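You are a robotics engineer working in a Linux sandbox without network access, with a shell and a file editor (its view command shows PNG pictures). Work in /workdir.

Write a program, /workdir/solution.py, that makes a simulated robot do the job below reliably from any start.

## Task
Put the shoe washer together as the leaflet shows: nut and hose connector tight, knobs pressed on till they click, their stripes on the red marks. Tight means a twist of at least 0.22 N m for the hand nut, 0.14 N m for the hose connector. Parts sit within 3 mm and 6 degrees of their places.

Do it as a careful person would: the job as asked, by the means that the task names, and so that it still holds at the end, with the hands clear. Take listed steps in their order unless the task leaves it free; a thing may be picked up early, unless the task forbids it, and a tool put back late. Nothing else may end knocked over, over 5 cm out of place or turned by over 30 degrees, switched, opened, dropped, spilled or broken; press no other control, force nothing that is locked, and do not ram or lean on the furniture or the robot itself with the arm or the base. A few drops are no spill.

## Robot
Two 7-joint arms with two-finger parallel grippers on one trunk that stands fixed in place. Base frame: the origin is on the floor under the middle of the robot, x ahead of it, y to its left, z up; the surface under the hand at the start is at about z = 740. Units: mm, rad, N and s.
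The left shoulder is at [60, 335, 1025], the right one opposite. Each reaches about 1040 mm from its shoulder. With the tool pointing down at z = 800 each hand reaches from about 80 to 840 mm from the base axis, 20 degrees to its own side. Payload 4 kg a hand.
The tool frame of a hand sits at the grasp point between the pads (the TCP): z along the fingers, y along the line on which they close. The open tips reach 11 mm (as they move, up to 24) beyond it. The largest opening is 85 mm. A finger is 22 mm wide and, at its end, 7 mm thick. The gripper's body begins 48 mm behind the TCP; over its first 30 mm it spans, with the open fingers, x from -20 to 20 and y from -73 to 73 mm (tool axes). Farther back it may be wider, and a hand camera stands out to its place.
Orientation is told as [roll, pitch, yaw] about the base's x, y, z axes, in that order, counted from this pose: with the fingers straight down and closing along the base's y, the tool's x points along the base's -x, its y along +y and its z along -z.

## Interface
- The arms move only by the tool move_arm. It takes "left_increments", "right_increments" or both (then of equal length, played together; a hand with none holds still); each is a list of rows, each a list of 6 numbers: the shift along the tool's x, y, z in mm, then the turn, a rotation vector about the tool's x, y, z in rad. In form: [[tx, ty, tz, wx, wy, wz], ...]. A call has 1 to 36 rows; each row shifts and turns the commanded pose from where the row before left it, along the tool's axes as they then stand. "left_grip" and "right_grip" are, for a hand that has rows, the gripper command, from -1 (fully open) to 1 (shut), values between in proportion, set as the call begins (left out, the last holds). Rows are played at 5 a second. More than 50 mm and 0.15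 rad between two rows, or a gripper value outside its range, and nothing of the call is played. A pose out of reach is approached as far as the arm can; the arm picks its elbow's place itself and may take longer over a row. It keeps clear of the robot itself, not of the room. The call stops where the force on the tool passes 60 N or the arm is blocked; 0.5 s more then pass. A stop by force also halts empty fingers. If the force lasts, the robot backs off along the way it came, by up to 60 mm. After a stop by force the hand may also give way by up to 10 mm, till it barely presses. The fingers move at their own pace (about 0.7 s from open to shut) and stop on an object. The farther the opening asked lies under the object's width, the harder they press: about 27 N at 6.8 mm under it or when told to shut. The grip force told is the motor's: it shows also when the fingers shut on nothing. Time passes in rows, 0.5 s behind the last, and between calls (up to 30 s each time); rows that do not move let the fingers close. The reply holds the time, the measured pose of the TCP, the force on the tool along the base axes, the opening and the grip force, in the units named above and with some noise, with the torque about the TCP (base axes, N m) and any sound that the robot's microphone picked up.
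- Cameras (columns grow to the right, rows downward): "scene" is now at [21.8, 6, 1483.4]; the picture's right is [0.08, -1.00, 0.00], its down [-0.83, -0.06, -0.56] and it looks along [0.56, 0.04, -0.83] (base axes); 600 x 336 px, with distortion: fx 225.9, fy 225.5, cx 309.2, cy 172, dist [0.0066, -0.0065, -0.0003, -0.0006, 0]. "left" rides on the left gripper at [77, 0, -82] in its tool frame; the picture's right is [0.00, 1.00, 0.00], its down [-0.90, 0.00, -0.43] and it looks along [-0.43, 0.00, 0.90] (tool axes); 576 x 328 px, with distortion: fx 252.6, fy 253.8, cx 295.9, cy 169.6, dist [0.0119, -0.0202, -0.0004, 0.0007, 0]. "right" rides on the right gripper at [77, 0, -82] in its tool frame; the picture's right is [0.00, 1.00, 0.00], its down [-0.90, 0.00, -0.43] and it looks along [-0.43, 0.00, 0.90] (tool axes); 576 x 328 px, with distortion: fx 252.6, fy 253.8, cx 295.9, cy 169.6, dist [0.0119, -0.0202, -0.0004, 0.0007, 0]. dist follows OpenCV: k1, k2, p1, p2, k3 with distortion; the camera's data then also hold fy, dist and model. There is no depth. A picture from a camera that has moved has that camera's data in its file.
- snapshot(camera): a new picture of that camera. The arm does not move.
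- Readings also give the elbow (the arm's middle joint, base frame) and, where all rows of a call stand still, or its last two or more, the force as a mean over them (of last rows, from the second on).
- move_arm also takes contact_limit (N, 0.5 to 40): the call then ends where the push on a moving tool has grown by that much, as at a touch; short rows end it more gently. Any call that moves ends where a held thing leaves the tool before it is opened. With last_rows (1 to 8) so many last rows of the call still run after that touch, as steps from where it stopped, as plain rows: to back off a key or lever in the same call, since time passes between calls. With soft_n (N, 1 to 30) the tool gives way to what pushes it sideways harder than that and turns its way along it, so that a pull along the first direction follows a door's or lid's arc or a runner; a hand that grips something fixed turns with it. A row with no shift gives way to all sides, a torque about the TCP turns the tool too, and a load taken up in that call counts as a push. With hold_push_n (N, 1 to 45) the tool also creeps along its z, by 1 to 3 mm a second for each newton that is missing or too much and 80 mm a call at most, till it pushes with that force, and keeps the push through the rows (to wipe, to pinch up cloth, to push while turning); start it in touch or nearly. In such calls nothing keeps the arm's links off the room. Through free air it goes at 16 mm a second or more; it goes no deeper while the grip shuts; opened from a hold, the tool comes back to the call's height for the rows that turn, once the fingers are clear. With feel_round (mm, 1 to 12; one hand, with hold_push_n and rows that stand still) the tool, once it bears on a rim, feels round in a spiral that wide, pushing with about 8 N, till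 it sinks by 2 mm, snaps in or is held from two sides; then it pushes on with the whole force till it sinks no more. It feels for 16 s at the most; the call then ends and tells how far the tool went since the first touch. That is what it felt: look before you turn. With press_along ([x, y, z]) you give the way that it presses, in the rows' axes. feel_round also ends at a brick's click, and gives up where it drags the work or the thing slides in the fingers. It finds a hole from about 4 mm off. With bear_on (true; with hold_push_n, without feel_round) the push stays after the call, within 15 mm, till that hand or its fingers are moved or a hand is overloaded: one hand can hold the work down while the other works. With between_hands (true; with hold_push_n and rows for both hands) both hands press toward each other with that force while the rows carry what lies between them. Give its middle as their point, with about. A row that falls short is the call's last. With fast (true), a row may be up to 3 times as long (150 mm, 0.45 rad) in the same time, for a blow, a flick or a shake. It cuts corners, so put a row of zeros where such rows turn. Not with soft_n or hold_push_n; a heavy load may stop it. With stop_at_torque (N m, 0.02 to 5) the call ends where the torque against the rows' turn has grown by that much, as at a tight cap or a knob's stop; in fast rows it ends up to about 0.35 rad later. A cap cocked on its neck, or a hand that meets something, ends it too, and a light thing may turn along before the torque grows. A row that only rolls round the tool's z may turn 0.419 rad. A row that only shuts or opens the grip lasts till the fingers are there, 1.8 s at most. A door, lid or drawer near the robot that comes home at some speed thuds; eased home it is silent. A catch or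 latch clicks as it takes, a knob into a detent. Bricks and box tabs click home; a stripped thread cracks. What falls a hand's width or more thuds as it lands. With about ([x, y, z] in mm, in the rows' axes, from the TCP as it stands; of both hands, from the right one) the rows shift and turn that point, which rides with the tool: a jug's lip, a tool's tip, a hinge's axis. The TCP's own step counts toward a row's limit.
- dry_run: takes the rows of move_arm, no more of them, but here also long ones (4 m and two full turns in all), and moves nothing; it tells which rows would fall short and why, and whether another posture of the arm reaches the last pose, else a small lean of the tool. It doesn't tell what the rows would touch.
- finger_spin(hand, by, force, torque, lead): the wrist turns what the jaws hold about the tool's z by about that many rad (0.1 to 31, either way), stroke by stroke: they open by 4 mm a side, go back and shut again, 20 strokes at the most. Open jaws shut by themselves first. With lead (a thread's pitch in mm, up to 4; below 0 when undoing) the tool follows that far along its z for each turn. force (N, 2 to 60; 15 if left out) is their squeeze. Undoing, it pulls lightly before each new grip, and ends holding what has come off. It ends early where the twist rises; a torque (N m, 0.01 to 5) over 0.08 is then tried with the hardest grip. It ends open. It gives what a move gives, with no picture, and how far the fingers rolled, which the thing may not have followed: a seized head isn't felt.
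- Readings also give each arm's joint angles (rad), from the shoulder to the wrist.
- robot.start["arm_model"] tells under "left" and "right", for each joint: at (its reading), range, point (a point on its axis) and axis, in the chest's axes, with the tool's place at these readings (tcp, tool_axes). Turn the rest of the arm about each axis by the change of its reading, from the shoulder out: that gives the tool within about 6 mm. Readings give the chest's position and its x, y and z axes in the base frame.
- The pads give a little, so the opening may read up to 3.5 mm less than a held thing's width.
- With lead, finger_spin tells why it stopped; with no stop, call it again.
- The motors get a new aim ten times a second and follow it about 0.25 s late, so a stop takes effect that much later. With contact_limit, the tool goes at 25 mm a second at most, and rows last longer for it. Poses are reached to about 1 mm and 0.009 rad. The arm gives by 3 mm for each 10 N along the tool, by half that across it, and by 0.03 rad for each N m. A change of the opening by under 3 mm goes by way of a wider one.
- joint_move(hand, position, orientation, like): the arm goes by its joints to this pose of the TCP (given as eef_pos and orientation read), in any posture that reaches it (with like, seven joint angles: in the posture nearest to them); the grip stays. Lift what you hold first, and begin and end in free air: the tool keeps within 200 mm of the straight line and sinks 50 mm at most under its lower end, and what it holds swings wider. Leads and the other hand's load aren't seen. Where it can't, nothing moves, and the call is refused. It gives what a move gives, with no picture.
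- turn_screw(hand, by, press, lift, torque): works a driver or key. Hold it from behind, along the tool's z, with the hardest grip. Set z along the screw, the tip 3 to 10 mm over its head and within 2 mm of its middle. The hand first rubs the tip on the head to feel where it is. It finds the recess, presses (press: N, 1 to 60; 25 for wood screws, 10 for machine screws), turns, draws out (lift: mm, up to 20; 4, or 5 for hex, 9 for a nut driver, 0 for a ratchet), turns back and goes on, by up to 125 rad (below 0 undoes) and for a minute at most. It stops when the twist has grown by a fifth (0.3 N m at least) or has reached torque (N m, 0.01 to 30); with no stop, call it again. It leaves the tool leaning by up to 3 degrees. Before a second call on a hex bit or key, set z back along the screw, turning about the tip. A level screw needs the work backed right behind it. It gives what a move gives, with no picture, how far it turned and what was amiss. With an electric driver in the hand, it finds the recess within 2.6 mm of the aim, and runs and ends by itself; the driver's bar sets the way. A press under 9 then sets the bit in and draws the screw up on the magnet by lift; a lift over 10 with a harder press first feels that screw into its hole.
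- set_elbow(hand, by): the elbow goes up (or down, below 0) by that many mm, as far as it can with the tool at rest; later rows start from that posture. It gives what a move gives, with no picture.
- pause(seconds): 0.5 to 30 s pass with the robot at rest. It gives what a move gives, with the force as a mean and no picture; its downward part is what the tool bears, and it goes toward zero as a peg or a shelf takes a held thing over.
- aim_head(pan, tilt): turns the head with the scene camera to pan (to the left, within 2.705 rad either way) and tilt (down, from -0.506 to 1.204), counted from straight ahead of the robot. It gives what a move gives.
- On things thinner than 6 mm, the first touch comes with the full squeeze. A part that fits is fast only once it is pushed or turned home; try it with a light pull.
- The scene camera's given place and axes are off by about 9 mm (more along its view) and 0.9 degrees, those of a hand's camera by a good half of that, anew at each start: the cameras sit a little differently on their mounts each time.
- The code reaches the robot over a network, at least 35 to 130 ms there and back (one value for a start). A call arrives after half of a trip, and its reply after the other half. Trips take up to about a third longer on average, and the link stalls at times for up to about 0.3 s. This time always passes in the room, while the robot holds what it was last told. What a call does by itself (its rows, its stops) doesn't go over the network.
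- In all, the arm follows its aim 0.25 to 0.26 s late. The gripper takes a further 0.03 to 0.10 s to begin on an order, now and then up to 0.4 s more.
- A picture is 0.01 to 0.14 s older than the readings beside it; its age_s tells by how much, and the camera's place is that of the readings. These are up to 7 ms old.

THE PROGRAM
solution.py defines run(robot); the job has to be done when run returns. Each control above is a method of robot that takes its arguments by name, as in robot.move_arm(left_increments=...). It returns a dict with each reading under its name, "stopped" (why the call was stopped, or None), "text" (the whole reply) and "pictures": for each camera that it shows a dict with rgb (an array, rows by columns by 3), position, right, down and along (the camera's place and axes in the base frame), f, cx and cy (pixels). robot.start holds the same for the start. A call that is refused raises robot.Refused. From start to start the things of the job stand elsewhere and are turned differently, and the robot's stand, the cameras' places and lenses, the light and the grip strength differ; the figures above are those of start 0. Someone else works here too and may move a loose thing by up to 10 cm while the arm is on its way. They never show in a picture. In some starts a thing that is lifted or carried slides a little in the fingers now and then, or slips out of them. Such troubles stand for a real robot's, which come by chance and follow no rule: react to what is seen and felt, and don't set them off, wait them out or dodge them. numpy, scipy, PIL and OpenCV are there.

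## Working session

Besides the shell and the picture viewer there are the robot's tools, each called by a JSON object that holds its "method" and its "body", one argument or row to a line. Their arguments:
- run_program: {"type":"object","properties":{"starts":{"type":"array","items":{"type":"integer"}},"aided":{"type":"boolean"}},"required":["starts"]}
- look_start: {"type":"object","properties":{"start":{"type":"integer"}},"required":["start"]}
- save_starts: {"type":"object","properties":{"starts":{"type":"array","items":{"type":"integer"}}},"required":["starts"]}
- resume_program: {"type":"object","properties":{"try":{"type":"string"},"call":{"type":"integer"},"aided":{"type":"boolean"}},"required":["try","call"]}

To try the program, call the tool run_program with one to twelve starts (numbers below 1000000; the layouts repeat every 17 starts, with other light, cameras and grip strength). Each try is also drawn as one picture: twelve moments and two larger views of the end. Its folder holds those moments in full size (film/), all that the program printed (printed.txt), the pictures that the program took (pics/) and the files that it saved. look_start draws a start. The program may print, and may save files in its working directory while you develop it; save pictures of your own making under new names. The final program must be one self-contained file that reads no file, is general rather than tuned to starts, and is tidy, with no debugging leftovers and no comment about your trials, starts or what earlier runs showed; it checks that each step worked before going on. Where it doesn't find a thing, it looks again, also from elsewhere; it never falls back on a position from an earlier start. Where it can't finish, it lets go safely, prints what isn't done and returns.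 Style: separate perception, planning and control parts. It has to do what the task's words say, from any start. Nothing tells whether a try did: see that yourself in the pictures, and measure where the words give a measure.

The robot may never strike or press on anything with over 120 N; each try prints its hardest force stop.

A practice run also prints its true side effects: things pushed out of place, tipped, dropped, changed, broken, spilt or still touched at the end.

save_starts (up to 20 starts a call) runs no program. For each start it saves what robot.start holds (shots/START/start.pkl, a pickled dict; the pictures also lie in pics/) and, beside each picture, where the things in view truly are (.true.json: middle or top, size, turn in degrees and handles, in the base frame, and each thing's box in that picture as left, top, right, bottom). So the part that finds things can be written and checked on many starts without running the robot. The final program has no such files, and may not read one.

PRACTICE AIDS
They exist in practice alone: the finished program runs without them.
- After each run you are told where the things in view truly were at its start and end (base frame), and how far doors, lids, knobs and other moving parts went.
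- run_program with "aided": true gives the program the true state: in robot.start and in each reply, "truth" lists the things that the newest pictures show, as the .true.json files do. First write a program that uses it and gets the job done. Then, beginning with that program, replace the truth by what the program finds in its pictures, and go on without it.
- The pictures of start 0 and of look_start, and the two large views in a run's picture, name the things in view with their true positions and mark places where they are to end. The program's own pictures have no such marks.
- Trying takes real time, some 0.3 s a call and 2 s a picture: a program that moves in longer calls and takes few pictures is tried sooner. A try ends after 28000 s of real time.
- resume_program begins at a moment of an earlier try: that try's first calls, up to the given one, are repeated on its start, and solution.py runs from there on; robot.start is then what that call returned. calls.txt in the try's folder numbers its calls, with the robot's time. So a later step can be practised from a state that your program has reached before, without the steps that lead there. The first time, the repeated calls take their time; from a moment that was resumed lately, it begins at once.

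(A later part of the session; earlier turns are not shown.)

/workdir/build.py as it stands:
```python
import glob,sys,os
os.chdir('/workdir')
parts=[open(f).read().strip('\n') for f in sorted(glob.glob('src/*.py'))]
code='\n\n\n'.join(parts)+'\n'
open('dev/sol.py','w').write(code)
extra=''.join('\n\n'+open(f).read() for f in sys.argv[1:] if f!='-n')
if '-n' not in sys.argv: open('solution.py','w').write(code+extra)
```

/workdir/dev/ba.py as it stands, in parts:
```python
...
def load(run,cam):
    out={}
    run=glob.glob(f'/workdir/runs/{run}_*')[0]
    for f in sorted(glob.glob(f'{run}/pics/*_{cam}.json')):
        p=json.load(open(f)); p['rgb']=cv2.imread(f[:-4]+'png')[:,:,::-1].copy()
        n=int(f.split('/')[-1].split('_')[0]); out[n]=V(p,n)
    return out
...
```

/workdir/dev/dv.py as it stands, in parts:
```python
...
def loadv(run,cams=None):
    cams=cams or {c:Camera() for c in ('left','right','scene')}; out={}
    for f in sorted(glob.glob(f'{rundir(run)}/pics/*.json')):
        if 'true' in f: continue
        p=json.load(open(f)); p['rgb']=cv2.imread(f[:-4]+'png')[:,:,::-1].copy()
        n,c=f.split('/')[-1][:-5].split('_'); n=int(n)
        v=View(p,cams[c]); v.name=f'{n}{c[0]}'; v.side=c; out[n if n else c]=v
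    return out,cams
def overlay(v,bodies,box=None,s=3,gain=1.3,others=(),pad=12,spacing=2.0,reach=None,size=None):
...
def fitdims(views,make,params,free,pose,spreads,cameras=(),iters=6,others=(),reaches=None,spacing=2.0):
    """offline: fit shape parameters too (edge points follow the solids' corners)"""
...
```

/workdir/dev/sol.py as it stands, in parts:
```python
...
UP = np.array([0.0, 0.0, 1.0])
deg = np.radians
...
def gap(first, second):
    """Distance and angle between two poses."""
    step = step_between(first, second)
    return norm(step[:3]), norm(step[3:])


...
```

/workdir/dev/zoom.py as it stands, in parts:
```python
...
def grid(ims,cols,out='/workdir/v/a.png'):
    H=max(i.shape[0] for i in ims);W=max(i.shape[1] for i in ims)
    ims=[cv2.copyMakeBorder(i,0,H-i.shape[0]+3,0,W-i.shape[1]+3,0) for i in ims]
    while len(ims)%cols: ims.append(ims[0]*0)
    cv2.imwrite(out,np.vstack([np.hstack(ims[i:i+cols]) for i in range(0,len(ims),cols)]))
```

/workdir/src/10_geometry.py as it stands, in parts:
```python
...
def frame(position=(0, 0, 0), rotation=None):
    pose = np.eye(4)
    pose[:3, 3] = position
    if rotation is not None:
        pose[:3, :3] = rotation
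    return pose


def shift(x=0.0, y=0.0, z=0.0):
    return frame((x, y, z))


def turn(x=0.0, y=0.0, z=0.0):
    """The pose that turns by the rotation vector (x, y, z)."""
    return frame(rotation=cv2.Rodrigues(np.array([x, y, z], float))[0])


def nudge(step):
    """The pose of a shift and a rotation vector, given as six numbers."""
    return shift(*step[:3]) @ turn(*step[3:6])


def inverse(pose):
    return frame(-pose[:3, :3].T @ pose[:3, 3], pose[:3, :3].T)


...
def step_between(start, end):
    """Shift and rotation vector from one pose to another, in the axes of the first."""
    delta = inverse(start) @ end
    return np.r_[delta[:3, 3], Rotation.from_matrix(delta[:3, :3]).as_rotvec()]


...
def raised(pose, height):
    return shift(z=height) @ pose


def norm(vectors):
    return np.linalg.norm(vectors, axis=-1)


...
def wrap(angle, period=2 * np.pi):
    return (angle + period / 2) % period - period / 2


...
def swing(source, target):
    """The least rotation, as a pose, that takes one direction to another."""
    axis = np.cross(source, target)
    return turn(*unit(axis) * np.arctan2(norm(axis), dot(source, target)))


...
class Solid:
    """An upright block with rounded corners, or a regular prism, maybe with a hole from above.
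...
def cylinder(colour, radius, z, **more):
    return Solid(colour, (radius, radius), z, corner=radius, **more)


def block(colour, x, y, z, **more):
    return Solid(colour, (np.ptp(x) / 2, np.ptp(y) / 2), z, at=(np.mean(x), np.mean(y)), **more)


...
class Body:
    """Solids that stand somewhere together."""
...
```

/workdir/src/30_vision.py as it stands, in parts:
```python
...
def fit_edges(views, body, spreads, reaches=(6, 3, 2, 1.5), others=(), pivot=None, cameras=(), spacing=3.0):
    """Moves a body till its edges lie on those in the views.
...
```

View /workdir/start0/pics/000_scene.png

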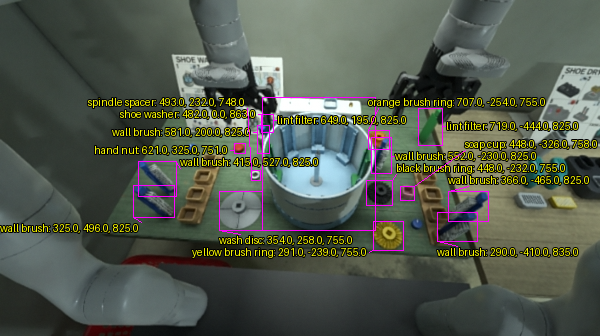

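```bash
cd /workdir; cat dev/zoom.py dev/sheet.py dev/m4.py; ls runs/004_start0 runs/005_start0; ls shots/0 shots/0/pics; python3 -c "
import json;d=json.load(open('shots/0/pics/000_scene.true.json'));print(json.dumps(d)[:1800])"; tail -c 2500 solution.py
```

```text
import cv2,numpy as np
def zoom(v,box,s=6,gain=1.0,step=10,draw=None):
    x0,y0,x1,y1=box
    M=np.array([[s,0,(0.5-x0)*s-0.5],[0,s,(0.5-y0)*s-0.5]],float)
    im=cv2.warpAffine(v.rgb[:,:,::-1],M,((x1-x0)*s,(y1-y0)*s),flags=cv2.INTER_CUBIC)
    if gain!=1: im=np.clip(255*(im/255.)**(1/gain),0,255).astype(np.uint8)
    im=np.ascontiguousarray(im)
    T=lambda p:(np.array(p)-[x0,y0]+0.5)*s-0.5
    if step:
      for x in range(-(-x0//step)*step,x1,step):
        X=int(T([x,0])[0]); cv2.line(im,(X,0),(X,8),(0,255,255),1); cv2.putText(im,str(x),(X-12,20),0,.38,(0,255,255),1)
        for y in range(-(-y0//step)*step,y1,step): cv2.circle(im,(X,int(T([0,y])[1])),1,(255,0,255),-1)
      for y in range(-(-y0//step)*step,y1,step):
        Y=int(T([0,y])[1]); cv2.line(im,(0,Y),(8,Y),(0,255,255),1); cv2.putText(im,str(y),(10,Y+4),0,.38,(0,255,255),1)
    if draw is not None:
        for poly in draw:
            cv2.polylines(im,[np.round(T(v.proj(poly))*16).astype(np.int32)],False,(0,0,255),1,cv2.LINE_AA,4)
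    return im
def ortho(v,origin,ex,ey,rx,ry,s=8,gain=1.0,step=5):
    """picture warped on a plane; axes in mm"""
    X,Y=np.meshgrid(np.arange(rx[0],rx[1],1/s),np.arange(ry[1],ry[0],-1/s))
    P=np.array(origin,float)+X.reshape(-1,1)*np.array(ex,float)+Y.reshape(-1,1)*np.array(ey,float)
    q=(P-v.c)@v.R; n=q[:,:2]/q[:,2:]; r2=(n**2).sum(1); k1,k2,p1,p2,_=v.dist; f=1+k1*r2+k2*r2**2
    u=(n[:,0]*f+2*p1*n[:,0]*n[:,1]+p2*(r2+2*n[:,0]**2))*v.K[0,0]+v.K[0,2]; w=(n[:,1]*f+p1*(r2+2*n[:,1]**2)+2*p2*n[:,0]*n[:,1])*v.K[1,1]+v.K[1,2]
    im=cv2.remap(np.ascontiguousarray(v.rgb[:,:,::-1]),u.reshape(X.shape).astype(np.float32),w.reshape(X.shape).astype(np.float32),cv2.INTER_CUBIC)
    if gain!=1: im=np.clip(255*(im/255.)**(1/gain),0,255).astype(np.uint8)
    if step:
      for x in range(int(-(-rx[0]//step)*step),int(rx[1]),step):
        Xp=int(round((x-rx[0])*s))
        if x%(2*step)==0: cv2.putText(im,str(x),(Xp-10,12),0,.38,(0,255,255),1)
        for y in range(int(-(-ry[0]//step)*step),int(ry[1]),step):
            Yp=int(round((ry[1]-y)*s)); cv2.circle(im,(Xp,Yp),1 if x%(2*step)==0 and y%(2*step)==0 else 0,(255,0,255),-1)
      for y in range(int(-(-ry[0]//step)*step),int(ry[1]),step):
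        if y%(2*step)==0: cv2.putText(im,str(y),(0,int(round((ry[1]-y)*s))+4),0,.38,(0,255,255),1)
    return im
def grid(ims,cols,out='/workdir/v/a.png'):
    H=max(i.shape[0] for i in ims);W=max(i.shape[1] for i in ims)
    ims=[cv2.copyMakeBorder(i,0,H-i.shape[0]+3,0,W-i.shape[1]+3,0) for i in ims]
    while len(ims)%cols: ims.append(ims[0]*0)
    cv2.imwrite(out,np.vstack([np.hstack(ims[i:i+cols]) for i in range(0,len(ims),cols)]))
import cv2,sys,numpy as np
def sheet(files,out,scale=1.5,cols=2,crop=None,gain=1.0):
    ims=[]
    for f in files:
        im=cv2.imread(f) if isinstance(f,str) else f
        if crop: im=im[crop[1]:crop[3],crop[0]:crop[2]]
        if gain!=1: im=np.clip(255*(im/255.)**(1/gain),0,255).astype(np.uint8)
        im=cv2.resize(im,None,fx=scale,fy=scale,interpolation=cv2.INTER_CUBIC)
        if isinstance(f,str): cv2.putText(im,f.split('/')[-1][:-4],(4,16),0,.5,(0,255,255),1)
        ims.append(im)
    H=max(i.shape[0] for i in ims);W=max(i.shape[1] for i in ims)
    ims=[cv2.copyMakeBorder(i,0,H-i.shape[0],0,W-i.shape[1],0) for i in ims]
    while len(ims)%cols: ims.append(ims[0]*0)
    cv2.imwrite(out,np.vstack([np.hstack(ims[i:i+cols]) for i in range(0,len(ims),cols)]))
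if __name__=='__main__':
    import glob
    run=glob.glob(f'/workdir/runs/{sys.argv[1]}_*')[0]
    fs=[glob.glob(f'{run}/pics/{int(n):03d}_*.png')[0] for n in sys.argv[2].split(',')]
    sheet(fs,'/workdir/v/a.png',float(sys.argv[3]) if len(sys.argv)>3 else 1.5,int(sys.argv[4]) if len(sys.argv)>4 else 2,
          [int(x) for x in sys.argv[5].split(',')] if len(sys.argv)>5 else None)
from ba import *; from zoom import *
vl=load('005','left'); vr=load('005','right')
x=np.load('/workdir/dev/cal004.npy'); xr=np.load('cal005r.npy')
for v in vl.values(): v.set(x)
for v in vr.values(): v.set(xr)
runs/004_start0:
calls.txt
film
film.png
log.pkl
pics
printed.txt
solution.py

runs/005_start0:
calls.txt
film
film.png
log.pkl
pics
printed.txt
solution.py
shots/0:
pics
start.pkl

shots/0/pics:
000_left.json
000_left.png
000_left.true.json
000_right.json
000_right.png
000_right.true.json
000_scene.json
000_scene.png
000_scene.true.json
{"time_s": 0.0, "things": [{"name": "shoe washer", "centre": [482.0, 0.0, 863.0], "size": [318.0, 381.0, 247.0], "yaw": -90.0, "tilt": 0, "foot_top_z": [740.0, 987.0], "box": [262, 97, 375, 230]}, {"name": "wall brush", "centre": [415.0, 527.0, 825.0], "size": [40.0, 32.0, 171.0], "yaw": 37.0, "tilt": 0, "foot_top_z": [740.0, 911.0], "box": [138, 161, 176, 196]}, {"name": "wall brush", "centre": [325.0, 496.0, 825.0], "size": [40.0, 32.0, 171.0], "yaw": -11.0, "tilt": 0, "foot_top_z": [740.0, 911.0], "box": [133, 185, 174, 217]}, {"name": "lint filter", "centre": [649.0, 195.0, 825.0], "size": [40.0, 22.0, 171.0], "yaw": 89.0, "tilt": 0, "foot_top_z": [740.0, 911.0], "box": [261, 114, 273, 132]}, {"name": "wall brush", "centre": [581.0, 200.0, 825.0], "size": [40.0, 32.0, 171.0], "yaw": -111.0, "tilt": 0, "foot_top_z": [740.0, 911.0], "box": [257, 125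, 269, 153]}, {"name": "wall brush", "centre": [290.0, -410.0, 835.0], "size": [40.0, 32.0, 171.0], "yaw": -90.0, "tilt": 0, "foot_top_z": [750.0, 921.0], "box": [437, 212, 477, 241]}, {"name": "wall brush", "centre": [366.0, -465.0, 825.0], "size": [40.0, 32.0, 171.0], "yaw": 172.0, "tilt": 0, "foot_top_z": [740.0, 911.0], "box": [448, 191, 488, 221]}, {"name": "lint filter", "centre": [719.0, -444.0, 825.0], "size": [40.0, 22.0, 171.0], "yaw": 17.0, "tilt": 0, "foot_top_z": [740.0, 911.0], "box": [418, 108, 442, 145]}, {"name": "wall brush", "centre": [552.0, -230.0, 825.0], "size": [40.0, 32.0, 171.0], "yaw": -35.0, "tilt": 0, "foot_top_z": [740.0, 911.0], "box": [371, 137, 391, 173]}, {"name": "wash disc", "centre": [354.0, 258.0, 755.0], "size": [144.0, 144.0, 30.0], "yaw": -86.0, "tilt": 0, "foot_top_z": [740.0, 770.0], "box": [219, 191, 262, 230]}, {"name": "black brush ring", "centre": [448.0, -232.0, 755.0], "size"
*5); print(r)
    r=robot.dry_run(left_increments=[[-10,0,0,0,0,0]]*2); print(r)
    r=robot.dry_run(left_increments=[[0,0,0,0,0,1.]]*2); print(r)
    # gripper seen by the other hand
    s.go('right',[430,-120,1100],ori(0,0,-0.0))
    s.go('left',[430,230,1130],ori(0,-1.0,-1.57+0.2),short=True,still=2); s.snap('left','grip'); s.snap('scene')
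    s.grip('right',40); s.snap('left','grip')
    s.go('right',[430,-120,1100],ori(0,0,-1.57),still=2); s.snap('left','grip')
    s.grip('right',85); s.snap('left','grip')
    s.grip('right',0); s.snap('left','grip'); s.snap('right','shut')
    s.go('right',[430,-120,1100],ori(0,0,-3.14),still=2); s.snap('left','grip')
    s.grip('right',20); s.snap('left','grip'); s.snap('right','20')
    s.grip('right',85)
    s.go('left',[430,300,1130],ori(0,0,0.3),short=True)
    s.go('right',[430,-330,1100],ori(0,0,-1))
    # parts on the left
    for yaw in (0.9,2.2,3.7,5.2): s.look('left',[415,527,880],190,yaw,0.05,'brush')
    for yaw in (1.5,): s.look('left',[415,527,850],250,yaw,-0.5,'brush',up=1050)
    for yaw in (1.2,2.4): s.look('left',[649,195,890],190,yaw+3,0.0,'filter',up=1050)
    s.look('left',[621,325,755],150,0.6,0,'nut',up=1000); s.look('left',[621,325,755],150,0.6,-0.4,'nut')
    s.look('left',[612,497,755],140,0.7,0.1,'knob'); s.look('left',[612,497,755],150,0.7,-0.4,'knob')
    s.look('left',[354,258,760],200,0.3,0.3,'disc',up=1000); s.look('left',[354,258,760],200,0.3,-0.4,'disc')
    s.look('left',[480,240,760],190,0.3,0.0,'spacer')
    s.go('left',[400,330,1100],ori(0,0,0.3))
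    s.look('right',[291,-239,760],170,-0.3,0.3,'ring',up=1000); s.look('right',[291,-239,760],170,-0.3,-0.4,'ring')
    s.look('right',[448,-300,760],170,-0.3,0.1,'cup');s.look('right',[448,-300,760],190,-0.3,-0.45,'cup')
    s.look('right',[545,-318,755],150,-0.3,0.0,'conn');s.look('right',[545,-318,755],160,-0.3,-0.4,'conn')
    s.look('right',[550,-330,800],330,-1.5,0.0,'x',up=1050);s.look('right',[450,-330,800],330,-3,0.0,'x');s.look('right',[450,-330,800],330,-4.5,0.0,'x')
    s.go('right',[450,-250,1060],ori(0,0,-0.3))
    s.look('right',[640,-80,980],130,-0.3,-0.2,'inlet');s.look('right',[640,-80,980],140,-1.6,-0.1,'inlet')
    s.go('right',[430,-330,1100],ori(0,0,-1))
    s.look('left',[640,80,980],130,0.2,-0.2,'shaft');s.look('left',[640,80,980],130,1.57,0.1,'shaft')
    s.go('left',[560,300,1100],ori(0,0,0.3))
    s.look('left',[790,400,780],260,0.25,-0.5,'leaf');s.look('left',[790,280,780],260,0.25,-0.5,'leaf')
    s.save()
```

```bash
cd /workdir; python3 dev/sheet.py 005 33,43,53,60,65,72,83,88,93,107,113,119 0.85 3
```

```text
(no output)
```

View /workdir/v/a.png

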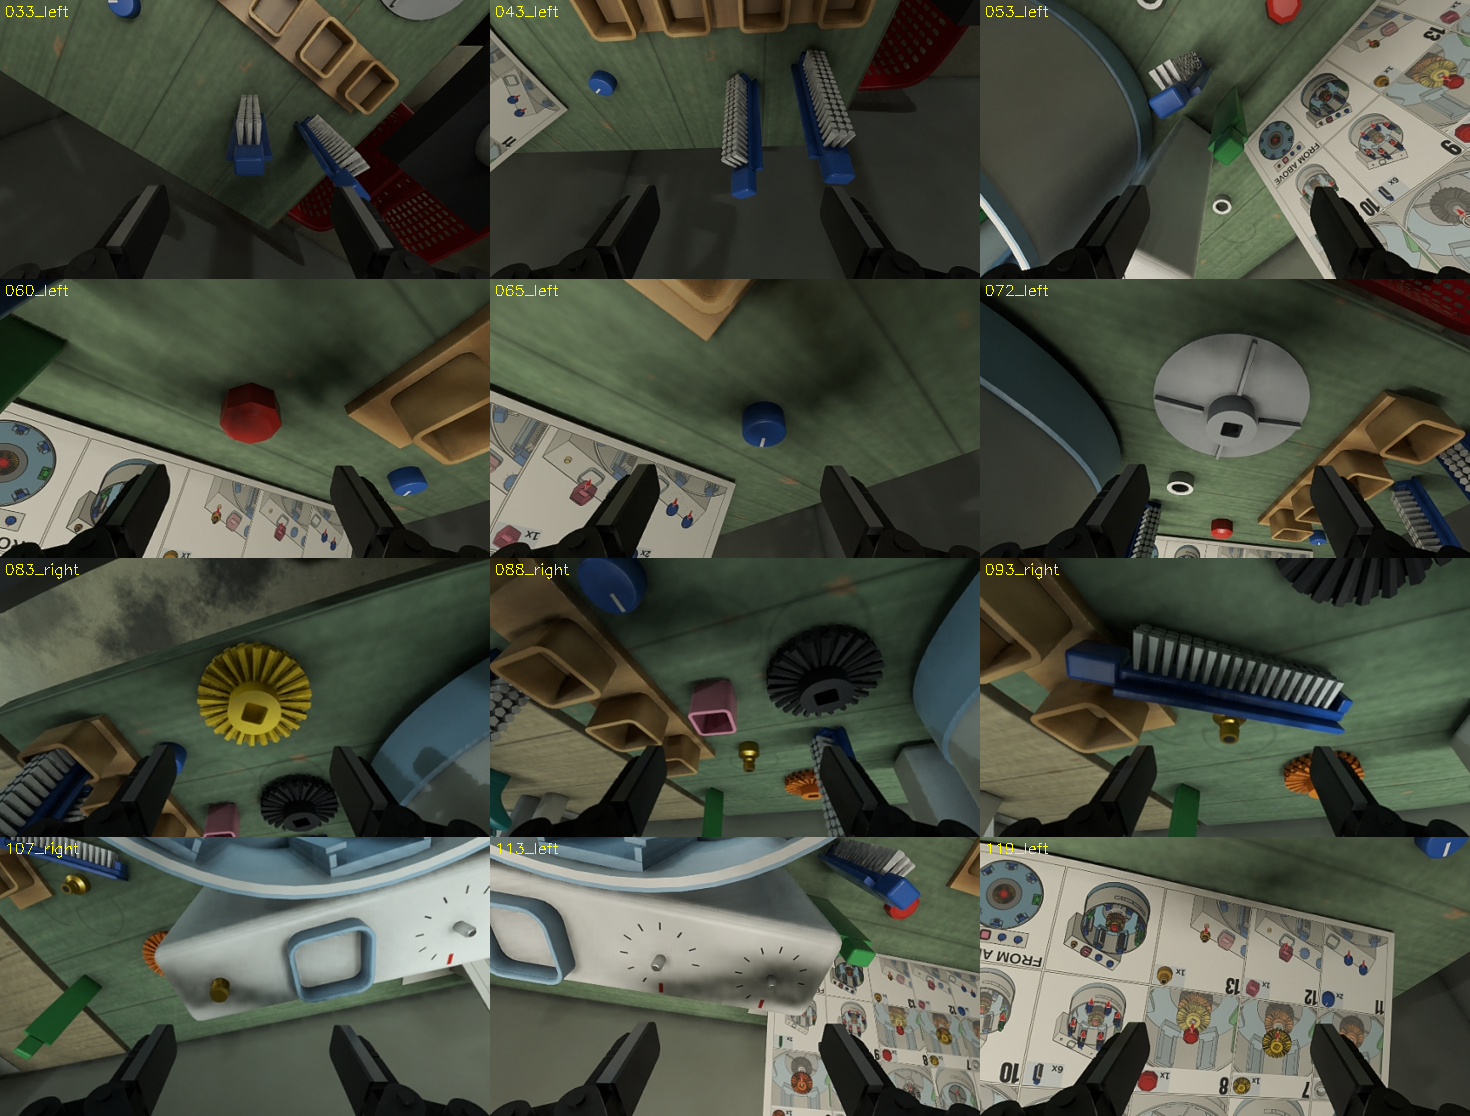

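```bash
cd /workdir; cat > dev/pb2.py <<'EOF'
R0=np.diag([-1.,1,-1])
SH={'left':np.array([60,335,1025.]),'right':np.array([60,-335,1025.])}
def tool(p,yaw=0,pitch=0,roll=0): return frame(p,Rotation.from_euler('xyz',[roll,pitch,yaw]).as_matrix()@R0)
def split(R):
    t=swing(-UP,R[:,2])[:3,:3]; M=t.T@R@R0
    return Rotation.from_matrix(t).as_rotvec(),np.arctan2(M[1,0],M[0,0])
def join(t,y): return Rotation.from_rotvec(t).as_matrix()@tool((0,0,0),y)[:3,:3]
class H:
    def __init__(s,robot,side):
        s.r=robot; s.h=side; s.read(robot.start)
    def read(s,r):
        h=s.h; s.last=r; s.T=frame(r[h+'_eef_pos'],Rotation.from_euler('xyz',r[h+'_orientation']).as_matrix()@R0); return r
    def unwrap(s,T):
        t,y=split(T[:3,:3]); w=T[:3,3]-309.5*T[:3,2]-SH[s.h]; az=np.arctan2(w[1],w[0])
        return t,az+(y-az)%(2*np.pi)
    def say(s,tag,T=None):
        r=s.last;h=s.h
        print(tag,h[0],'t',r['time'],np.round(s.T[:3,3],1).tolist(),'' if T is None else f'err {np.round(s.T[:3,3]-T[:3,3],2).tolist()} {gap(s.T,T)[1]:.3f}','F',r.get(h+'_mean force',r[h+'_ft_force']),'M',r[h+'_wrist_torque'],'w',r[h+'_opening'],r[h+'_grasp_force'],r['stopped'] or '',[(k,r[k]) for k in r if k not in s.r.start and k not in('truth','pictures') and 'allow' not in k and 'mean force' not in k] or '')
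    def go(s,*Ts,step=45,still=0,tag=None,w=None,short=False,**kw):
        rows=[];A=s.T
        for B in Ts:
            t0,y0=s.unwrap(A); t1,y1=s.unwrap(B)
            if short or gap(A,B)[1]<0.3: y1=y0+wrap(y1-y0)
            n=int(max(1,np.ceil(gap(A,B)[0]/step),np.ceil(np.hypot(norm(t1-t0)*1.2,y1-y0)/0.135)))
            K=A
            for i in range(1,n+1):
                N=frame(A[:3,3]+(B[:3,3]-A[:3,3])*i/n,join(t0+(t1-t0)*i/n,y0+(y1-y0)*i/n)); rows.append(step_between(K,N).tolist()); K=N
            A=B
        rows+=[[0]*6]*still
        if w is not None: kw[s.h+'_grip']=float(np.clip(1-2*w/85,-1,1))
        for k in range(0,len(rows),36):
            r=s.read(s.r.move_arm(**{s.h+'_increments':rows[k:k+36]},**kw))
            if r['stopped']: break
        if tag or r['stopped']: s.say(tag,Ts[-1] if Ts else None)
        return r
    def settle(s,T,n=3,tag=None):
        for i in range(n):
            d,a=gap(s.T,T)
            if d<0.25 and a<0.003: break
            s.go(T,tag=tag)
    def grip(s,w,tag='grip'): return s.go(still=1,w=w,tag=tag)
    def snap(s): return s.r.snapshot(camera=s.h)
    def over(s,T,z=1080):
        up=lambda X:shift(z=max(0,z-X[2,3]))@X
        s.go(up(s.T),up(T))
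EOF
cat > dev/e1.py <<'EOF'
def pick(h,T,w,z=1080):
    h.go(still=1,w=w); h.over(T,z); h.go(raised(T,40)); h.settle(raised(T,40)); h.snap(); h.go(T,contact_limit=8,tag='down'); h.settle(T); h.grip(0); G=h.T.copy()
    h.go(raised(h.T,30),still=3,tag='lift'); h.snap(); return G
def onto(h,P,G,seat,low,yaw,w):
    g=inverse(P)@G
    at=lambda z:frame((450.3,0.1,740+z))@turn(z=yaw)@g
    h.over(at(240)); h.go(at(235)); h.settle(at(235),tag='settle'); h.snap()
    for z in (215,200,(200+low)/2,low):
        r=h.go(at(z),contact_limit=6,still=2,tag=f'z{z}')
        if r['stopped']: break
    h.snap(); h.go(still=4,w=w,tag='open'); h.snap(); h.go(h.T@shift(z=-25),raised(h.T@shift(z=-25),150),tag='away'); h.snap()
def run(robot):
    L,R=H(robot,'left'),H(robot,'right')
    T=tool((400,300,1080),0.5); L.go(T,tag='big')
    L.go(still=2,tag='rest')
    for i in range(3): L.go(T,tag='servo')
    for d in (0.2,0.2,0.5,-0.5,1,-1):
        N=L.T@shift(d,0,0); L.go(N,tag=f'step{d}')
    R.go(tool((400,-330,1100),-0.5),tag='r')
    P=frame((354,258,740))@turn(z=deg(-86))
    G=tool((354,258,740+19),deg(49),deg(28))@shift(z=-11)
    G=pick(L,G,65); onto(L,P,G,56,100,deg(4),60)
    L.over(tool((400,330,1100),0.5))
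    P=frame((448,-232,740))@turn(z=deg(-80))
    G=pick(R,tool((448,-232,740+38),deg(-80)),60); onto(R,P,G,86,147,deg(-90),60)
    R.over(tool((400,-330,1100),-0.5))
    P=frame((493,232,740))
    G=pick(L,tool((493,232,740+22),deg(90)),50); onto(L,P,G,116,162,deg(0),50)
EOF
python3 build.py dev/pb2.py dev/e1.py; sed -i 's/onto(L,P,G,56,100,deg(4),60)/onto(L,P,G,56,100,deg(0),60)/' dev/e1.py; python3 build.py dev/pb2.py dev/e1.py; python3 -c "import solution"
```

```text
(no output)
```

{"method": "run_program", "body": {
  "starts": [0],
  "aided": true
}}

```text
start 0: the program ran to its end; ended at 120 s after 99 calls; force stops 12, the hardest at 90 N; side effects: none; picture: runs/006_start0/film.png
truly, at the start (base frame, mm): shoe washer middle [482.0, 0.0, 863.0], turned -90.0 degrees; wall brush middle [415.0, 527.0, 825.0], turned 37.0 degrees; wall brush middle [325.0, 496.0, 825.0], turned -11.0 degrees; lint filter middle [649.0, 195.0, 825.0], turned 89.0 degrees; wall brush middle [581.0, 200.0, 825.0], turned -111.0 degrees; wall brush middle [290.0, -410.0, 835.0], turned -90.0 degrees; wall brush middle [366.0, -465.0, 825.0], turned 172.0 degrees; lint filter middle [719.0, -444.0, 825.0], turned 17.0 degrees; wall brush middle [552.0, -230.0, 825.0], turned -35.0 degrees; wash disc middle [354.0, 258.0, 755.0], turned -86.0 degrees; black brush ring middle [448.0, -232.0, 755.0], turned -80.0 degrees; orange brush ring middle [707.0, -254.0, 755.0], turned 86.0 degrees; spindle spacer middle [493.0, 232.0, 748.0], turned -99.0 degrees; yellow brush ring middle [291.0, -239.0, 755.0], turned -35.0 degrees; soap cup middle [448.0, -326.0, 758.0], turned -97.0 degrees; hand nut middle [621.0, 325.0, 751.0], turned 168.0 degrees
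truly, at the end (base frame, mm): shoe washer middle [474.0, -19.0, 863.0], turned -85.0 degrees; wall brush middle [415.0, 527.0, 825.0], turned 37.0 degrees; wall brush middle [325.0, 496.0, 825.0], turned -11.0 degrees; lint filter middle [649.0, 195.0, 825.0], turned 89.0 degrees; wall brush middle [581.0, 200.0, 825.0], turned -111.0 degrees; wall brush middle [290.0, -410.0, 835.0], turned -90.0 degrees; wall brush middle [366.0, -465.0, 825.0], turned 172.0 degrees; lint filter middle [719.0, -444.0, 825.0], turned 17.0 degrees; wall brush middle [552.0, -230.0, 825.0], turned -35.0 degrees; wash disc middle [442.0, -22.0, 819.0], turned 5.0 degrees; black brush ring middle [448.0, -232.0, 755.0], turned -80.0 degrees; orange brush ring middle [707.0, -254.0, 755.0], turned 86.0 degrees; spindle spacer middle [490.0, 95.0, 818.0], turned 42.0 degrees; yellow brush ring middle [291.0, -239.0, 755.0], turned -35.0 degrees; soap cup middle [448.0, -326.0, 758.0], turned -97.0 degrees; hand nut middle [621.0, 325.0, 751.0], turned 168.0 degrees
('stops so far', '11, the hardest at 90 N'), ('stopped in row 1 (left hand)', "the force on the tool changed by as much as was asked; the commanded pose now lies on the row's line, as far along as the tool got")]
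None l t 100.8 [513.0, 220.6, 879.1] err [20.0, -11.4, 117.1] 0.211 F [0.1, 1.1, -1.0] M [-0.03, 0.03, 0.01] w 50.0 0.1 stopped in row 3 (left hand): the force on the tool passed its limit at 67 N (the readings are from after the stop); the commanded pose is now the measured one [('stops so far', '12, the hardest at 90 N'), ('stopped in row 3 (left hand)', 'the force on the tool passed its limit at 67 N (the readings are from after the stop); the commanded pose is now the measured one')]
grip l t 104.4 [490.2, 232.0, 763.2]  F [-0.67, 13.73, 10.27] M [-1.19, 0.22, -0.01] w 34.9 26.8  [('stops so far', '12, the hardest at 90 N')]
lift l t 105.8 [488.4, 232.9, 783.1] err [-1.8, 0.9, -10.1] 0.033 F [1.06, 15.89, -7.74] M [-0.89, -0.07, -0.13] w 34.9 27.0  [('stops so far', '12, the hardest at 90 N')]
settle l t 111.1 [447.0, 1.2, 996.9] err [-0.5, 1.1, -1.3] 0.003 F [-0.9, -0.6, 0.0] M [0.02, 0.03, 0.0] w 34.9 26.9  [('stops so far', '12, the hardest at 90 N')]
settle l t 111.9 [447.3, -0.2, 998.5] err [-0.2, -0.3, 0.3] 0.002 F [0.4, 0.3, -0.2] M [0.06, 0.0, 0.03] w 34.9 26.3  [('stops so far', '12, the hardest at 90 N')]
settle l t 112.7 [448.1, -0.0, 997.5] err [0.6, -0.1, -0.7] 0.009 F [-0.2, -0.7, -0.5] M [-0.03, 0.04, 0.0] w 34.9 26.3  [('stops so far', '12, the hardest at 90 N')]
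z215 l t 114.7 [448.2, 0.6, 979.8] err [0.7, 0.5, 1.6] 0.006 F [-0.15, 0.11, -0.22] M [-0.01, -0.01, -0.04] w 34.9 26.5  [('stops so far', '12, the hardest at 90 N')]
z200 l t 116.2 [446.2, 0.8, 967.7] err [-1.3, 0.7, 4.5] 0.010 F [-0.1, -0.4, 0.3] M [-0.01, -0.01, 0.02] w 33.9 26.6 stopped in row 2 (left hand): the force on the tool changed by as much as was asked; the commanded pose now lies on the row's line, as far along as the tool got [('stops so far', '12, the hardest at 90 N'), ('stopped in row 2 (left hand)', "the force on the tool changed by as much as was asked; the commanded pose now lies on the row's line, as far along as the tool got")]
open l t 117.9 [446.4, 0.7, 967.8]  F [-0.06, -0.07, -0.09] M [-0.04, 0.03, -0.03] w 50.5 0.0  [('heard', 'thud'), ('stops so far', '12, the hardest at 90 N')]
away l t 119.7 [447.8, 1.4, 1140.1] err [1.28, 0.98, -2.7] 0.003 F [0.4, -0.7, -0.7] M [0.04, 0.05, 0.02] w 50.5 0.1  [('stops so far', '12, the hardest at 90 N')]
```

```bash
cd /workdir; cut -c1-260 runs/006_start0/printed.txt | sed 's/\[(.stops so far.*//' | head -70
```

```text
big l t 1.4 [399.8, 300.0, 1080.0] err [-0.2, 0.0, 0.0] 0.003 F [-0.1, -0.5, -1.0] M [-0.02, -0.02, -0.01] w 85.1 0.1  
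rest l t 2.4 [400.2, 299.5, 1080.0]  F [0.28, -0.15, -0.15] M [0.01, 0.0, 0.0] w 85.1 0.2  
servo l t 3.3 [400.1, 300.5, 1079.9] err [0.1, 0.5, -0.1] 0.004 F [0.7, 0.8, -0.2] M [-0.01, 0.0, 0.02] w 85.1 0.1  
servo l t 4.2 [399.6, 300.0, 1080.0] err [-0.4, 0.0, 0.0] 0.004 F [-0.7, 0.0, -0.2] M [-0.05, 0.01, 0.03] w 85.1 0.0  
servo l t 5.0 [399.7, 300.2, 1079.9] err [-0.3, 0.2, -0.1] 0.006 F [-0.1, -0.2, -0.9] M [0.04, -0.01, 0.01] w 85.1 0.1  
step0.2 l t 5.9 [399.7, 300.2, 1079.9] err [0.17, 0.1, 0.0] 0.000 F [1.3, -0.5, 0.4] M [0.02, 0.02, -0.03] w 85.1 0.2  
step0.2 l t 6.7 [399.7, 300.2, 1079.9] err [0.17, 0.1, 0.0] 0.000 F [-0.5, -1.3, 0.3] M [0.01, -0.02, -0.01] w 85.1 0.0  
step0.5 l t 7.5 [399.7, 300.2, 1079.9] err [0.44, 0.24, 0.0] 0.000 F [-0.5, -0.4, 0.7] M [-0.02, 0.01, 0.0] w 85.1 0.1  
step-0.5 l t 8.4 [399.7, 300.2, 1079.9] err [-0.44, -0.24, 0.0] 0.000 F [-0.1, 0.2, -0.5] M [-0.01, 0.0, 0.0] w 85.1 0.1  
step1 l t 9.2 [398.4, 299.9, 1079.8] err [-0.43, 0.18, -0.1] 0.000 F [-0.2, 0.0, 0.7] M [0.0, -0.05, -0.03] w 85.1 0.1  
step-1 l t 10.1 [400.1, 300.2, 1080.0] err [0.83, -0.18, 0.2] 0.000 F [-0.6, -0.4, 0.9] M [0.01, 0.0, 0.02] w 85.1 0.1  
r r t 11.6 [399.5, -331.3, 1101.7] err [-0.5, -1.3, 1.7] 0.004 F [0.0, -0.1, 0.2] M [-0.01, -0.03, 0.0] w 85.5 0.0  
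down l t 21.6 [357.7, 263.0, 768.2] err [0.31, 1.1, -0.51] 0.006 F [0.6, -2.1, 2.5] M [-0.04, -0.06, 0.01] w 65.6 0.9  
grip l t 26.1 [357.0, 263.1, 772.9]  F [0.45, 1.31, 9.38] M [0.36, 0.42, -0.22] w 45.6 25.9  
lift l t 27.6 [356.3, 261.8, 798.8] err [-0.7, -1.3, -4.1] 0.000 F [0.08, -0.04, -0.51] M [0.02, 0.01, -0.02] w 45.6 25.5  
settle l t 34.2 [444.5, 4.1, 1008.5] err [-0.92, 0.65, 0.6] 0.001 F [0.0, -0.3, -1.5] M [0.01, 0.0, 0.01] w 45.6 24.9  
settle l t 35.0 [445.0, 3.1, 1008.1] err [-0.42, -0.35, 0.2] 0.001 F [0.6, -0.7, -1.4] M [0.03, 0.01, 0.01] w 45.6 25.8  
settle l t 35.8 [446.0, 3.2, 1008.0] err [0.58, -0.25, 0.1] 0.001 F [-0.1, -0.3, -0.3] M [-0.01, -0.01, -0.01] w 45.6 25.6  
z215 l t 37.8 [445.1, 3.8, 987.9] err [-0.32, 0.35, 0.0] 0.007 F [-0.09, 0.06, -1.56] M [0.02, 0.0, -0.01] w 45.6 25.7  
z200 l t 39.4 [445.9, 3.5, 972.6] err [0.48, 0.05, -0.3] 0.005 F [0.21, 2.09, -1.43] M [0.03, 0.02, 0.01] w 45.6 26.2  
z150.0 l t 42.5 [445.3, 3.8, 922.7] err [-0.12, 0.35, -0.2] 0.010 F [3.52, 2.94, -0.84] M [-0.03, -0.03, 0.04] w 45.6 25.6  
z100 l t 45.6 [445.5, 3.9, 872.6] err [0.08, 0.45, -0.3] 0.003 F [2.36, 1.55, -0.81] M [0.0, -0.02, 0.02] w 45.6 25.7  
open l t 47.3 [444.4, 3.8, 871.7]  F [0.27, 0.17, -0.23] M [-0.02, 0.03, -0.02] w 60.0 0.0  
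away l t 49.0 [437.1, 11.4, 1044.5] err [0.94, -0.54, 0.65] 0.000 F [-0.5, -1.2, 0.7] M [0.0, -0.03, -0.01] w 60.0 0.0  
None r t 58.2 [447.6, -228.5, 889.1] err [-0.4, 3.5, 71.1] 0.020 F [-0.7, 0.7, 2.0] M [0.04, 0.07, -0.02] w 60.3 0.0 stopped in row 6 (right hand): the force on the tool passed its limit at 60 N (the readings are from after the stop); the commanded pose is now
None r t 59.2 [453.3, -221.7, 884.2] err [5.3, 10.3, 66.2] 0.081 F [0.7, 1.2, 0.4] M [-0.06, 0.03, -0.09] w 60.2 0.1 stopped in row 2 (right hand): the force on the tool passed its limit at 65 N (the readings are from after the stop); the commanded pose is now
None r t 60.3 [457.5, -217.1, 881.0] err [9.5, 14.9, 63.0] 0.127 F [-1.0, 0.4, 3.5] M [0.59, 0.14, 0.13] w 60.2 0.1 stopped in row 2 (right hand): the force on the tool passed its limit at 82 N (the readings are from after the stop); the commanded pose is now 
None r t 61.4 [460.5, -218.4, 881.8] err [12.5, 13.6, 63.8] 0.130 F [0.2, -0.4, 1.5] M [0.01, 0.02, -0.01] w 60.2 0.1 stopped in row 2 (right hand): the force on the tool passed its limit at 66 N (the readings are from after the stop); the commanded pose is no
down r t 62.6 [461.2, -218.0, 882.0] err [13.2, 14.0, 104.0] 0.126 F [0.1, -0.9, 0.2] M [0.01, 0.03, 0.01] w 60.3 0.0 stopped in row 1 (right hand): the force on the tool changed by as much as was asked; the commanded pose now lies on the row's line, as far al
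None r t 63.7 [463.5, -214.8, 880.2] err [15.5, 17.2, 102.2] 0.158 F [-0.4, 1.7, 1.1] M [-0.02, 0.07, -0.04] w 60.1 0.1 stopped in row 3 (right hand): the force on the tool passed its limit at 65 N (the readings are from after the stop); the commanded pose is 
None r t 64.7 [463.3, -211.8, 878.0] err [15.3, 20.2, 100.0] 0.198 F [1.1, -0.1, -0.2] M [-0.04, 0.1, 0.02] w 60.6 0.1 stopped in row 3 (right hand): the force on the tool passed its limit at 76 N (the readings are from after the stop); the commanded pose is n
None r t 65.8 [466.6, -212.3, 878.0] err [18.6, 19.7, 100.0] 0.204 F [0.5, -0.1, 1.4] M [-0.01, 0.03, -0.03] w 59.9 0.0 stopped in row 3 (right hand): the force on the tool passed its limit at 65 N (the readings are from after the stop); the commanded pose is 
grip r t 67.0 [466.2, -212.7, 878.1]  F [-0.1, 0.68, 2.65] M [0.11, 0.05, -0.01] w 0.0 21.3  
lift r t 68.4 [466.0, -213.7, 908.9] err [-0.2, -1.0, 0.8] 0.003 F [-0.08, 0.05, 0.32] M [-0.02, 0.01, -0.01] w 0.0 22.1  
settle r t 73.0 [472.0, 16.4, 1113.4] err [0.43, 0.45, 0.3] 0.005 F [0.0, 0.1, -0.4] M [-0.03, -0.03, -0.02] w 0.0 21.6  
settle r t 73.8 [472.2, 16.2, 1112.3] err [0.63, 0.25, -0.8] 0.005 F [0.2, -0.3, -0.7] M [-0.01, 0.02, 0.03] w 0.0 21.6  
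settle r t 74.6 [471.6, 15.8, 1113.1] err [0.03, -0.15, 0.0] 0.004 F [0.7, 0.2, 0.7] M [0.0, -0.01, 0.0] w 0.0 21.5  
z215 r t 76.6 [471.3, 16.2, 1093.6] err [-0.27, 0.25, 0.5] 0.004 F [0.23, 0.22, 0.07] M [0.02, 0.01, -0.01] w 0.0 21.9  
z200 r t 78.2 [472.2, 16.3, 1077.0] err [0.63, 0.35, -1.1] 0.005 F [0.05, -0.18, -0.37] M [0.01, 0.0, 0.01] w 0.0 21.8  
z173.5 r t 80.3 [471.3, 15.5, 1052.4] err [-0.27, -0.45, 0.8] 0.005 F [0.01, -0.09, -0.45] M [0.01, 0.02, 0.0] w 0.0 22.5  
z147 r t 82.4 [471.6, 17.3, 1026.0] err [0.03, 1.35, 0.9] 0.007 F [-0.02, 0.38, -0.04] M [0.04, -0.01, -0.01] w 0.0 21.2  
open r t 84.7 [471.5, 17.3, 1025.9]  F [-0.02, -0.02, -0.02] M [-0.05, 0.02, 0.0] w 59.9 0.0  
away r t 86.4 [468.4, 11.8, 1200.0] err [-1.06, -0.91, -0.39] 0.002 F [0.5, -0.5, -0.3] M [0.0, 0.07, 0.0] w 59.9 0.0  
None l t 95.1 [495.2, 231.7, 891.3] err [2.2, -0.3, 89.3] 0.012 F [0.1, -0.7, 3.1] M [-0.15, 0.05, 0.02] w 50.0 0.0 stopped in row 7 (left hand): the force on the tool passed its limit at 60 N (the readings are from after the stop); the commanded pose is now t
None l t 96.2 [502.7, 221.4, 883.2] err [9.7, -10.6, 81.2] 0.140 F [0.3, -2.8, -0.6] M [0.25, -0.04, 0.06] w 50.0 0.1 stopped in row 2 (left hand): the force on the tool passed its limit at 90 N (the readings are from after the stop); the commanded pose is now
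None l t 97.3 [506.8, 223.7, 882.9] err [13.8, -8.3, 80.9] 0.147 F [-0.6, 0.5, 2.4] M [-0.19, 0.02, 0.02] w 50.0 0.1 stopped in row 2 (left hand): the force on the tool passed its limit at 68 N (the readings are from after the stop); the commanded pose is now 
None l t 98.3 [508.3, 221.3, 880.7] err [15.3, -10.7, 78.7] 0.175 F [-1.3, -1.3, 1.0] M [-0.13, 0.04, 0.02] w 50.0 0.0 stopped in row 2 (left hand): the force on the tool passed its limit at 66 N (the readings are from after the stop); the commanded pose is no
down l t 99.7 [509.6, 223.7, 881.5] err [16.6, -8.3, 119.5] 0.170 F [0.7, -0.8, 0.2] M [0.01, 0.0, 0.0] w 50.0 0.2 stopped in row 1 (left hand): the force on the tool changed by as much as was asked; the commanded pose now lies on the row's line, as far along 
None l t 100.8 [513.0, 220.6, 879.1] err [20.0, -11.4, 117.1] 0.211 F [0.1, 1.1, -1.0] M [-0.03, 0.03, 0.01] w 50.0 0.1 stopped in row 3 (left hand): the force on the tool passed its limit at 67 N (the readings are from after the stop); the commanded pose is n
grip l t 104.4 [490.2, 232.0, 763.2]  F [-0.67, 13.73, 10.27] M [-1.19, 0.22, -0.01] w 34.9 26.8  
lift l t 105.8 [488.4, 232.9, 783.1] err [-1.8, 0.9, -10.1] 0.033 F [1.06, 15.89, -7.74] M [-0.89, -0.07, -0.13] w 34.9 27.0  
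settle l t 111.1 [447.0, 1.2, 996.9] err [-0.5, 1.1, -1.3] 0.003 F [-0.9, -0.6, 0.0] M [0.02, 0.03, 0.0] w 34.9 26.9  
settle l t 111.9 [447.3, -0.2, 998.5] err [-0.2, -0.3, 0.3] 0.002 F [0.4, 0.3, -0.2] M [0.06, 0.0, 0.03] w 34.9 26.3  
settle l t 112.7 [448.1, -0.0, 997.5] err [0.6, -0.1, -0.7] 0.009 F [-0.2, -0.7, -0.5] M [-0.03, 0.04, 0.0] w 34.9 26.3  
z215 l t 114.7 [448.2, 0.6, 979.8] err [0.7, 0.5, 1.6] 0.006 F [-0.15, 0.11, -0.22] M [-0.01, -0.01, -0.04] w 34.9 26.5  
z200 l t 116.2 [446.2, 0.8, 967.7] err [-1.3, 0.7, 4.5] 0.010 F [-0.1, -0.4, 0.3] M [-0.01, -0.01, 0.02] w 33.9 26.6 stopped in row 2 (left hand): the force on the tool changed by as much as was asked; the commanded pose now lies on the row's line, as far alon
open l t 117.9 [446.4, 0.7, 967.8]  F [-0.06, -0.07, -0.09] M [-0.04, 0.03, -0.03] w 50.5 0.0  [('heard', 'thud'), ('stops so far', '12, the hardest at 90 N')]
away l t 119.7 [447.8, 1.4, 1140.1] err [1.28, 0.98, -2.7] 0.003 F [0.4, -0.7, -0.7] M [0.04, 0.05, 0.02] w 50.5 0.1  
```

View /workdir/runs/006_start0/film.png

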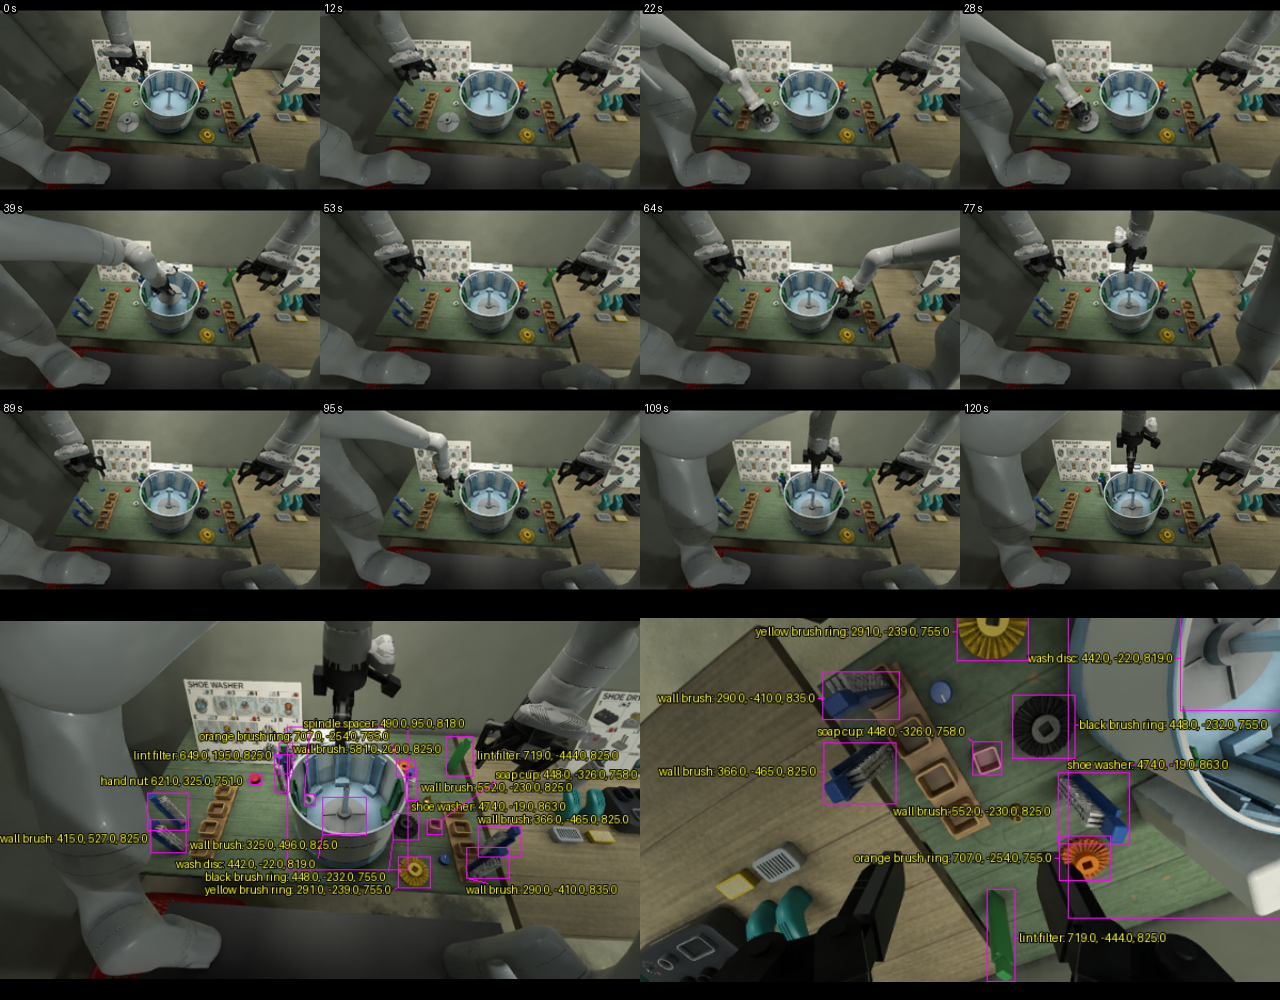

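```bash
cd /workdir/dev; python3 ../build.py -n; cat > f1.py <<'EOF'
from dv import *
V,cams=loadv(5); cams['left'].mount=nudge(np.load('cal004.npy'))
print(cams['left'].mount.round(3))
def knob(p): return (cylinder('blue',p['r'],(0,p['h']),edges='tbu'),block('white',(p['a'],p['b']),(-p['w'],p['w']),(p['h'],p['h']+.2),edges='t'))
def disc(p): return (cylinder('grey',p['R'],(0,p['t']),edges='t'),cylinder('grey',p['r'],(0,30),hole=(p['s'],p['s'],0,30),edges='thu'),*[block('grey',(20,p['l']),(-p['w'],p['w']),(0,p['h']),spin=k*np.pi/2,edges='t') for k in range(4)])
def nut(p): return (Solid('red',(p['r'],p['r']),(0,p['h']),sides=8),Solid('red',(p['r2'],p['r2']),(p['h'],p['H']),sides=8,edges='t'))
def spacer(p): return (cylinder('white',p['r'],(0,p['h']),hole=(p['i'],p['i'],p['i'],p['h'])),)
ims=[]
def do(make,p,free,pose,ns,sp=(3,3,.01,1e-4,1e-4,.2),cams=()):
    vs=[V[n] for n in ns]
    p,pose=fitdims(vs,make,p,free,pose,sp,cameras=cams)
    ims.extend(overlay(v,[Body(make(p),pose)],size=330) for v in vs[:2]); return p,pose
best=max(((fit_edges([V[63],V[65]],Body(knob(dict(r=15,h=16,a=6,b=15,w=1)),frame((609.5,518.5,740))@turn(z=a)),(3,3,.01,1e-4,1e-4,.3),(3,2))) for a in np.arange(0,6.28,.4)),key=lambda f:f.share)
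do(knob,dict(r=15,h=16,a=6,b=14.8,w=1),'r h a w'.split(),best.pose,[63,65,60,43])
do(disc,dict(R=72,t=5,r=22,s=8.5,l=70,w=2,h=14),'R t r s l w h'.split(),frame((354,258,740))@turn(z=deg(-86)),[70,72,75],sp=(2,2,.01,1e-4,1e-4,.03))
do(nut,dict(r=21,h=20,r2=12,H=23),'r h r2'.split(),frame((621,325,740))@turn(z=deg(168)),[58,60])
do(spacer,dict(r=17,h=16,i=11),'r h i'.split(),frame((493,232,740)),[75,72])
grid(ims,4)
EOF
python3 f1.py
```

```text
[[ 1.     0.01   0.008 -0.099]
 [-0.01   1.     0.01   0.071]
 [-0.008 -0.01   1.     5.443]
 [ 0.     0.     0.     1.   ]]
{'r': (15.36, 0.04), 'h': (16.46, 0.1), 'a': (6.17, 0.41), 'w': (1.25, 0.1)} [608.91, 517.33, 739.99] yaw 38.58 lean 0.0 share 0.69
{'R': (71.96, 0.03), 't': (2.78, 0.08), 'r': (22.22, 0.07), 's': (8.51, 0.1), 'l': (69.25, 0.22), 'w': (1.61, 0.07), 'h': (10.38, 0.2)} [354.48, 258.48, 739.97] yaw -86.40 lean 0.0 share 0.9
{'r': (20.86, 0.04), 'h': (17.78, 0.12), 'r2': (12.15, 0.82)} [620.58, 325.42, 739.99] yaw 168.58 lean 0.0 share 0.77
{'r': (16.99, 0.07), 'h': (14.69, 0.19), 'i': (10.91, 0.1)} [492.44, 232.01, 739.99] yaw 9.56 lean 0.0 share 0.91
```

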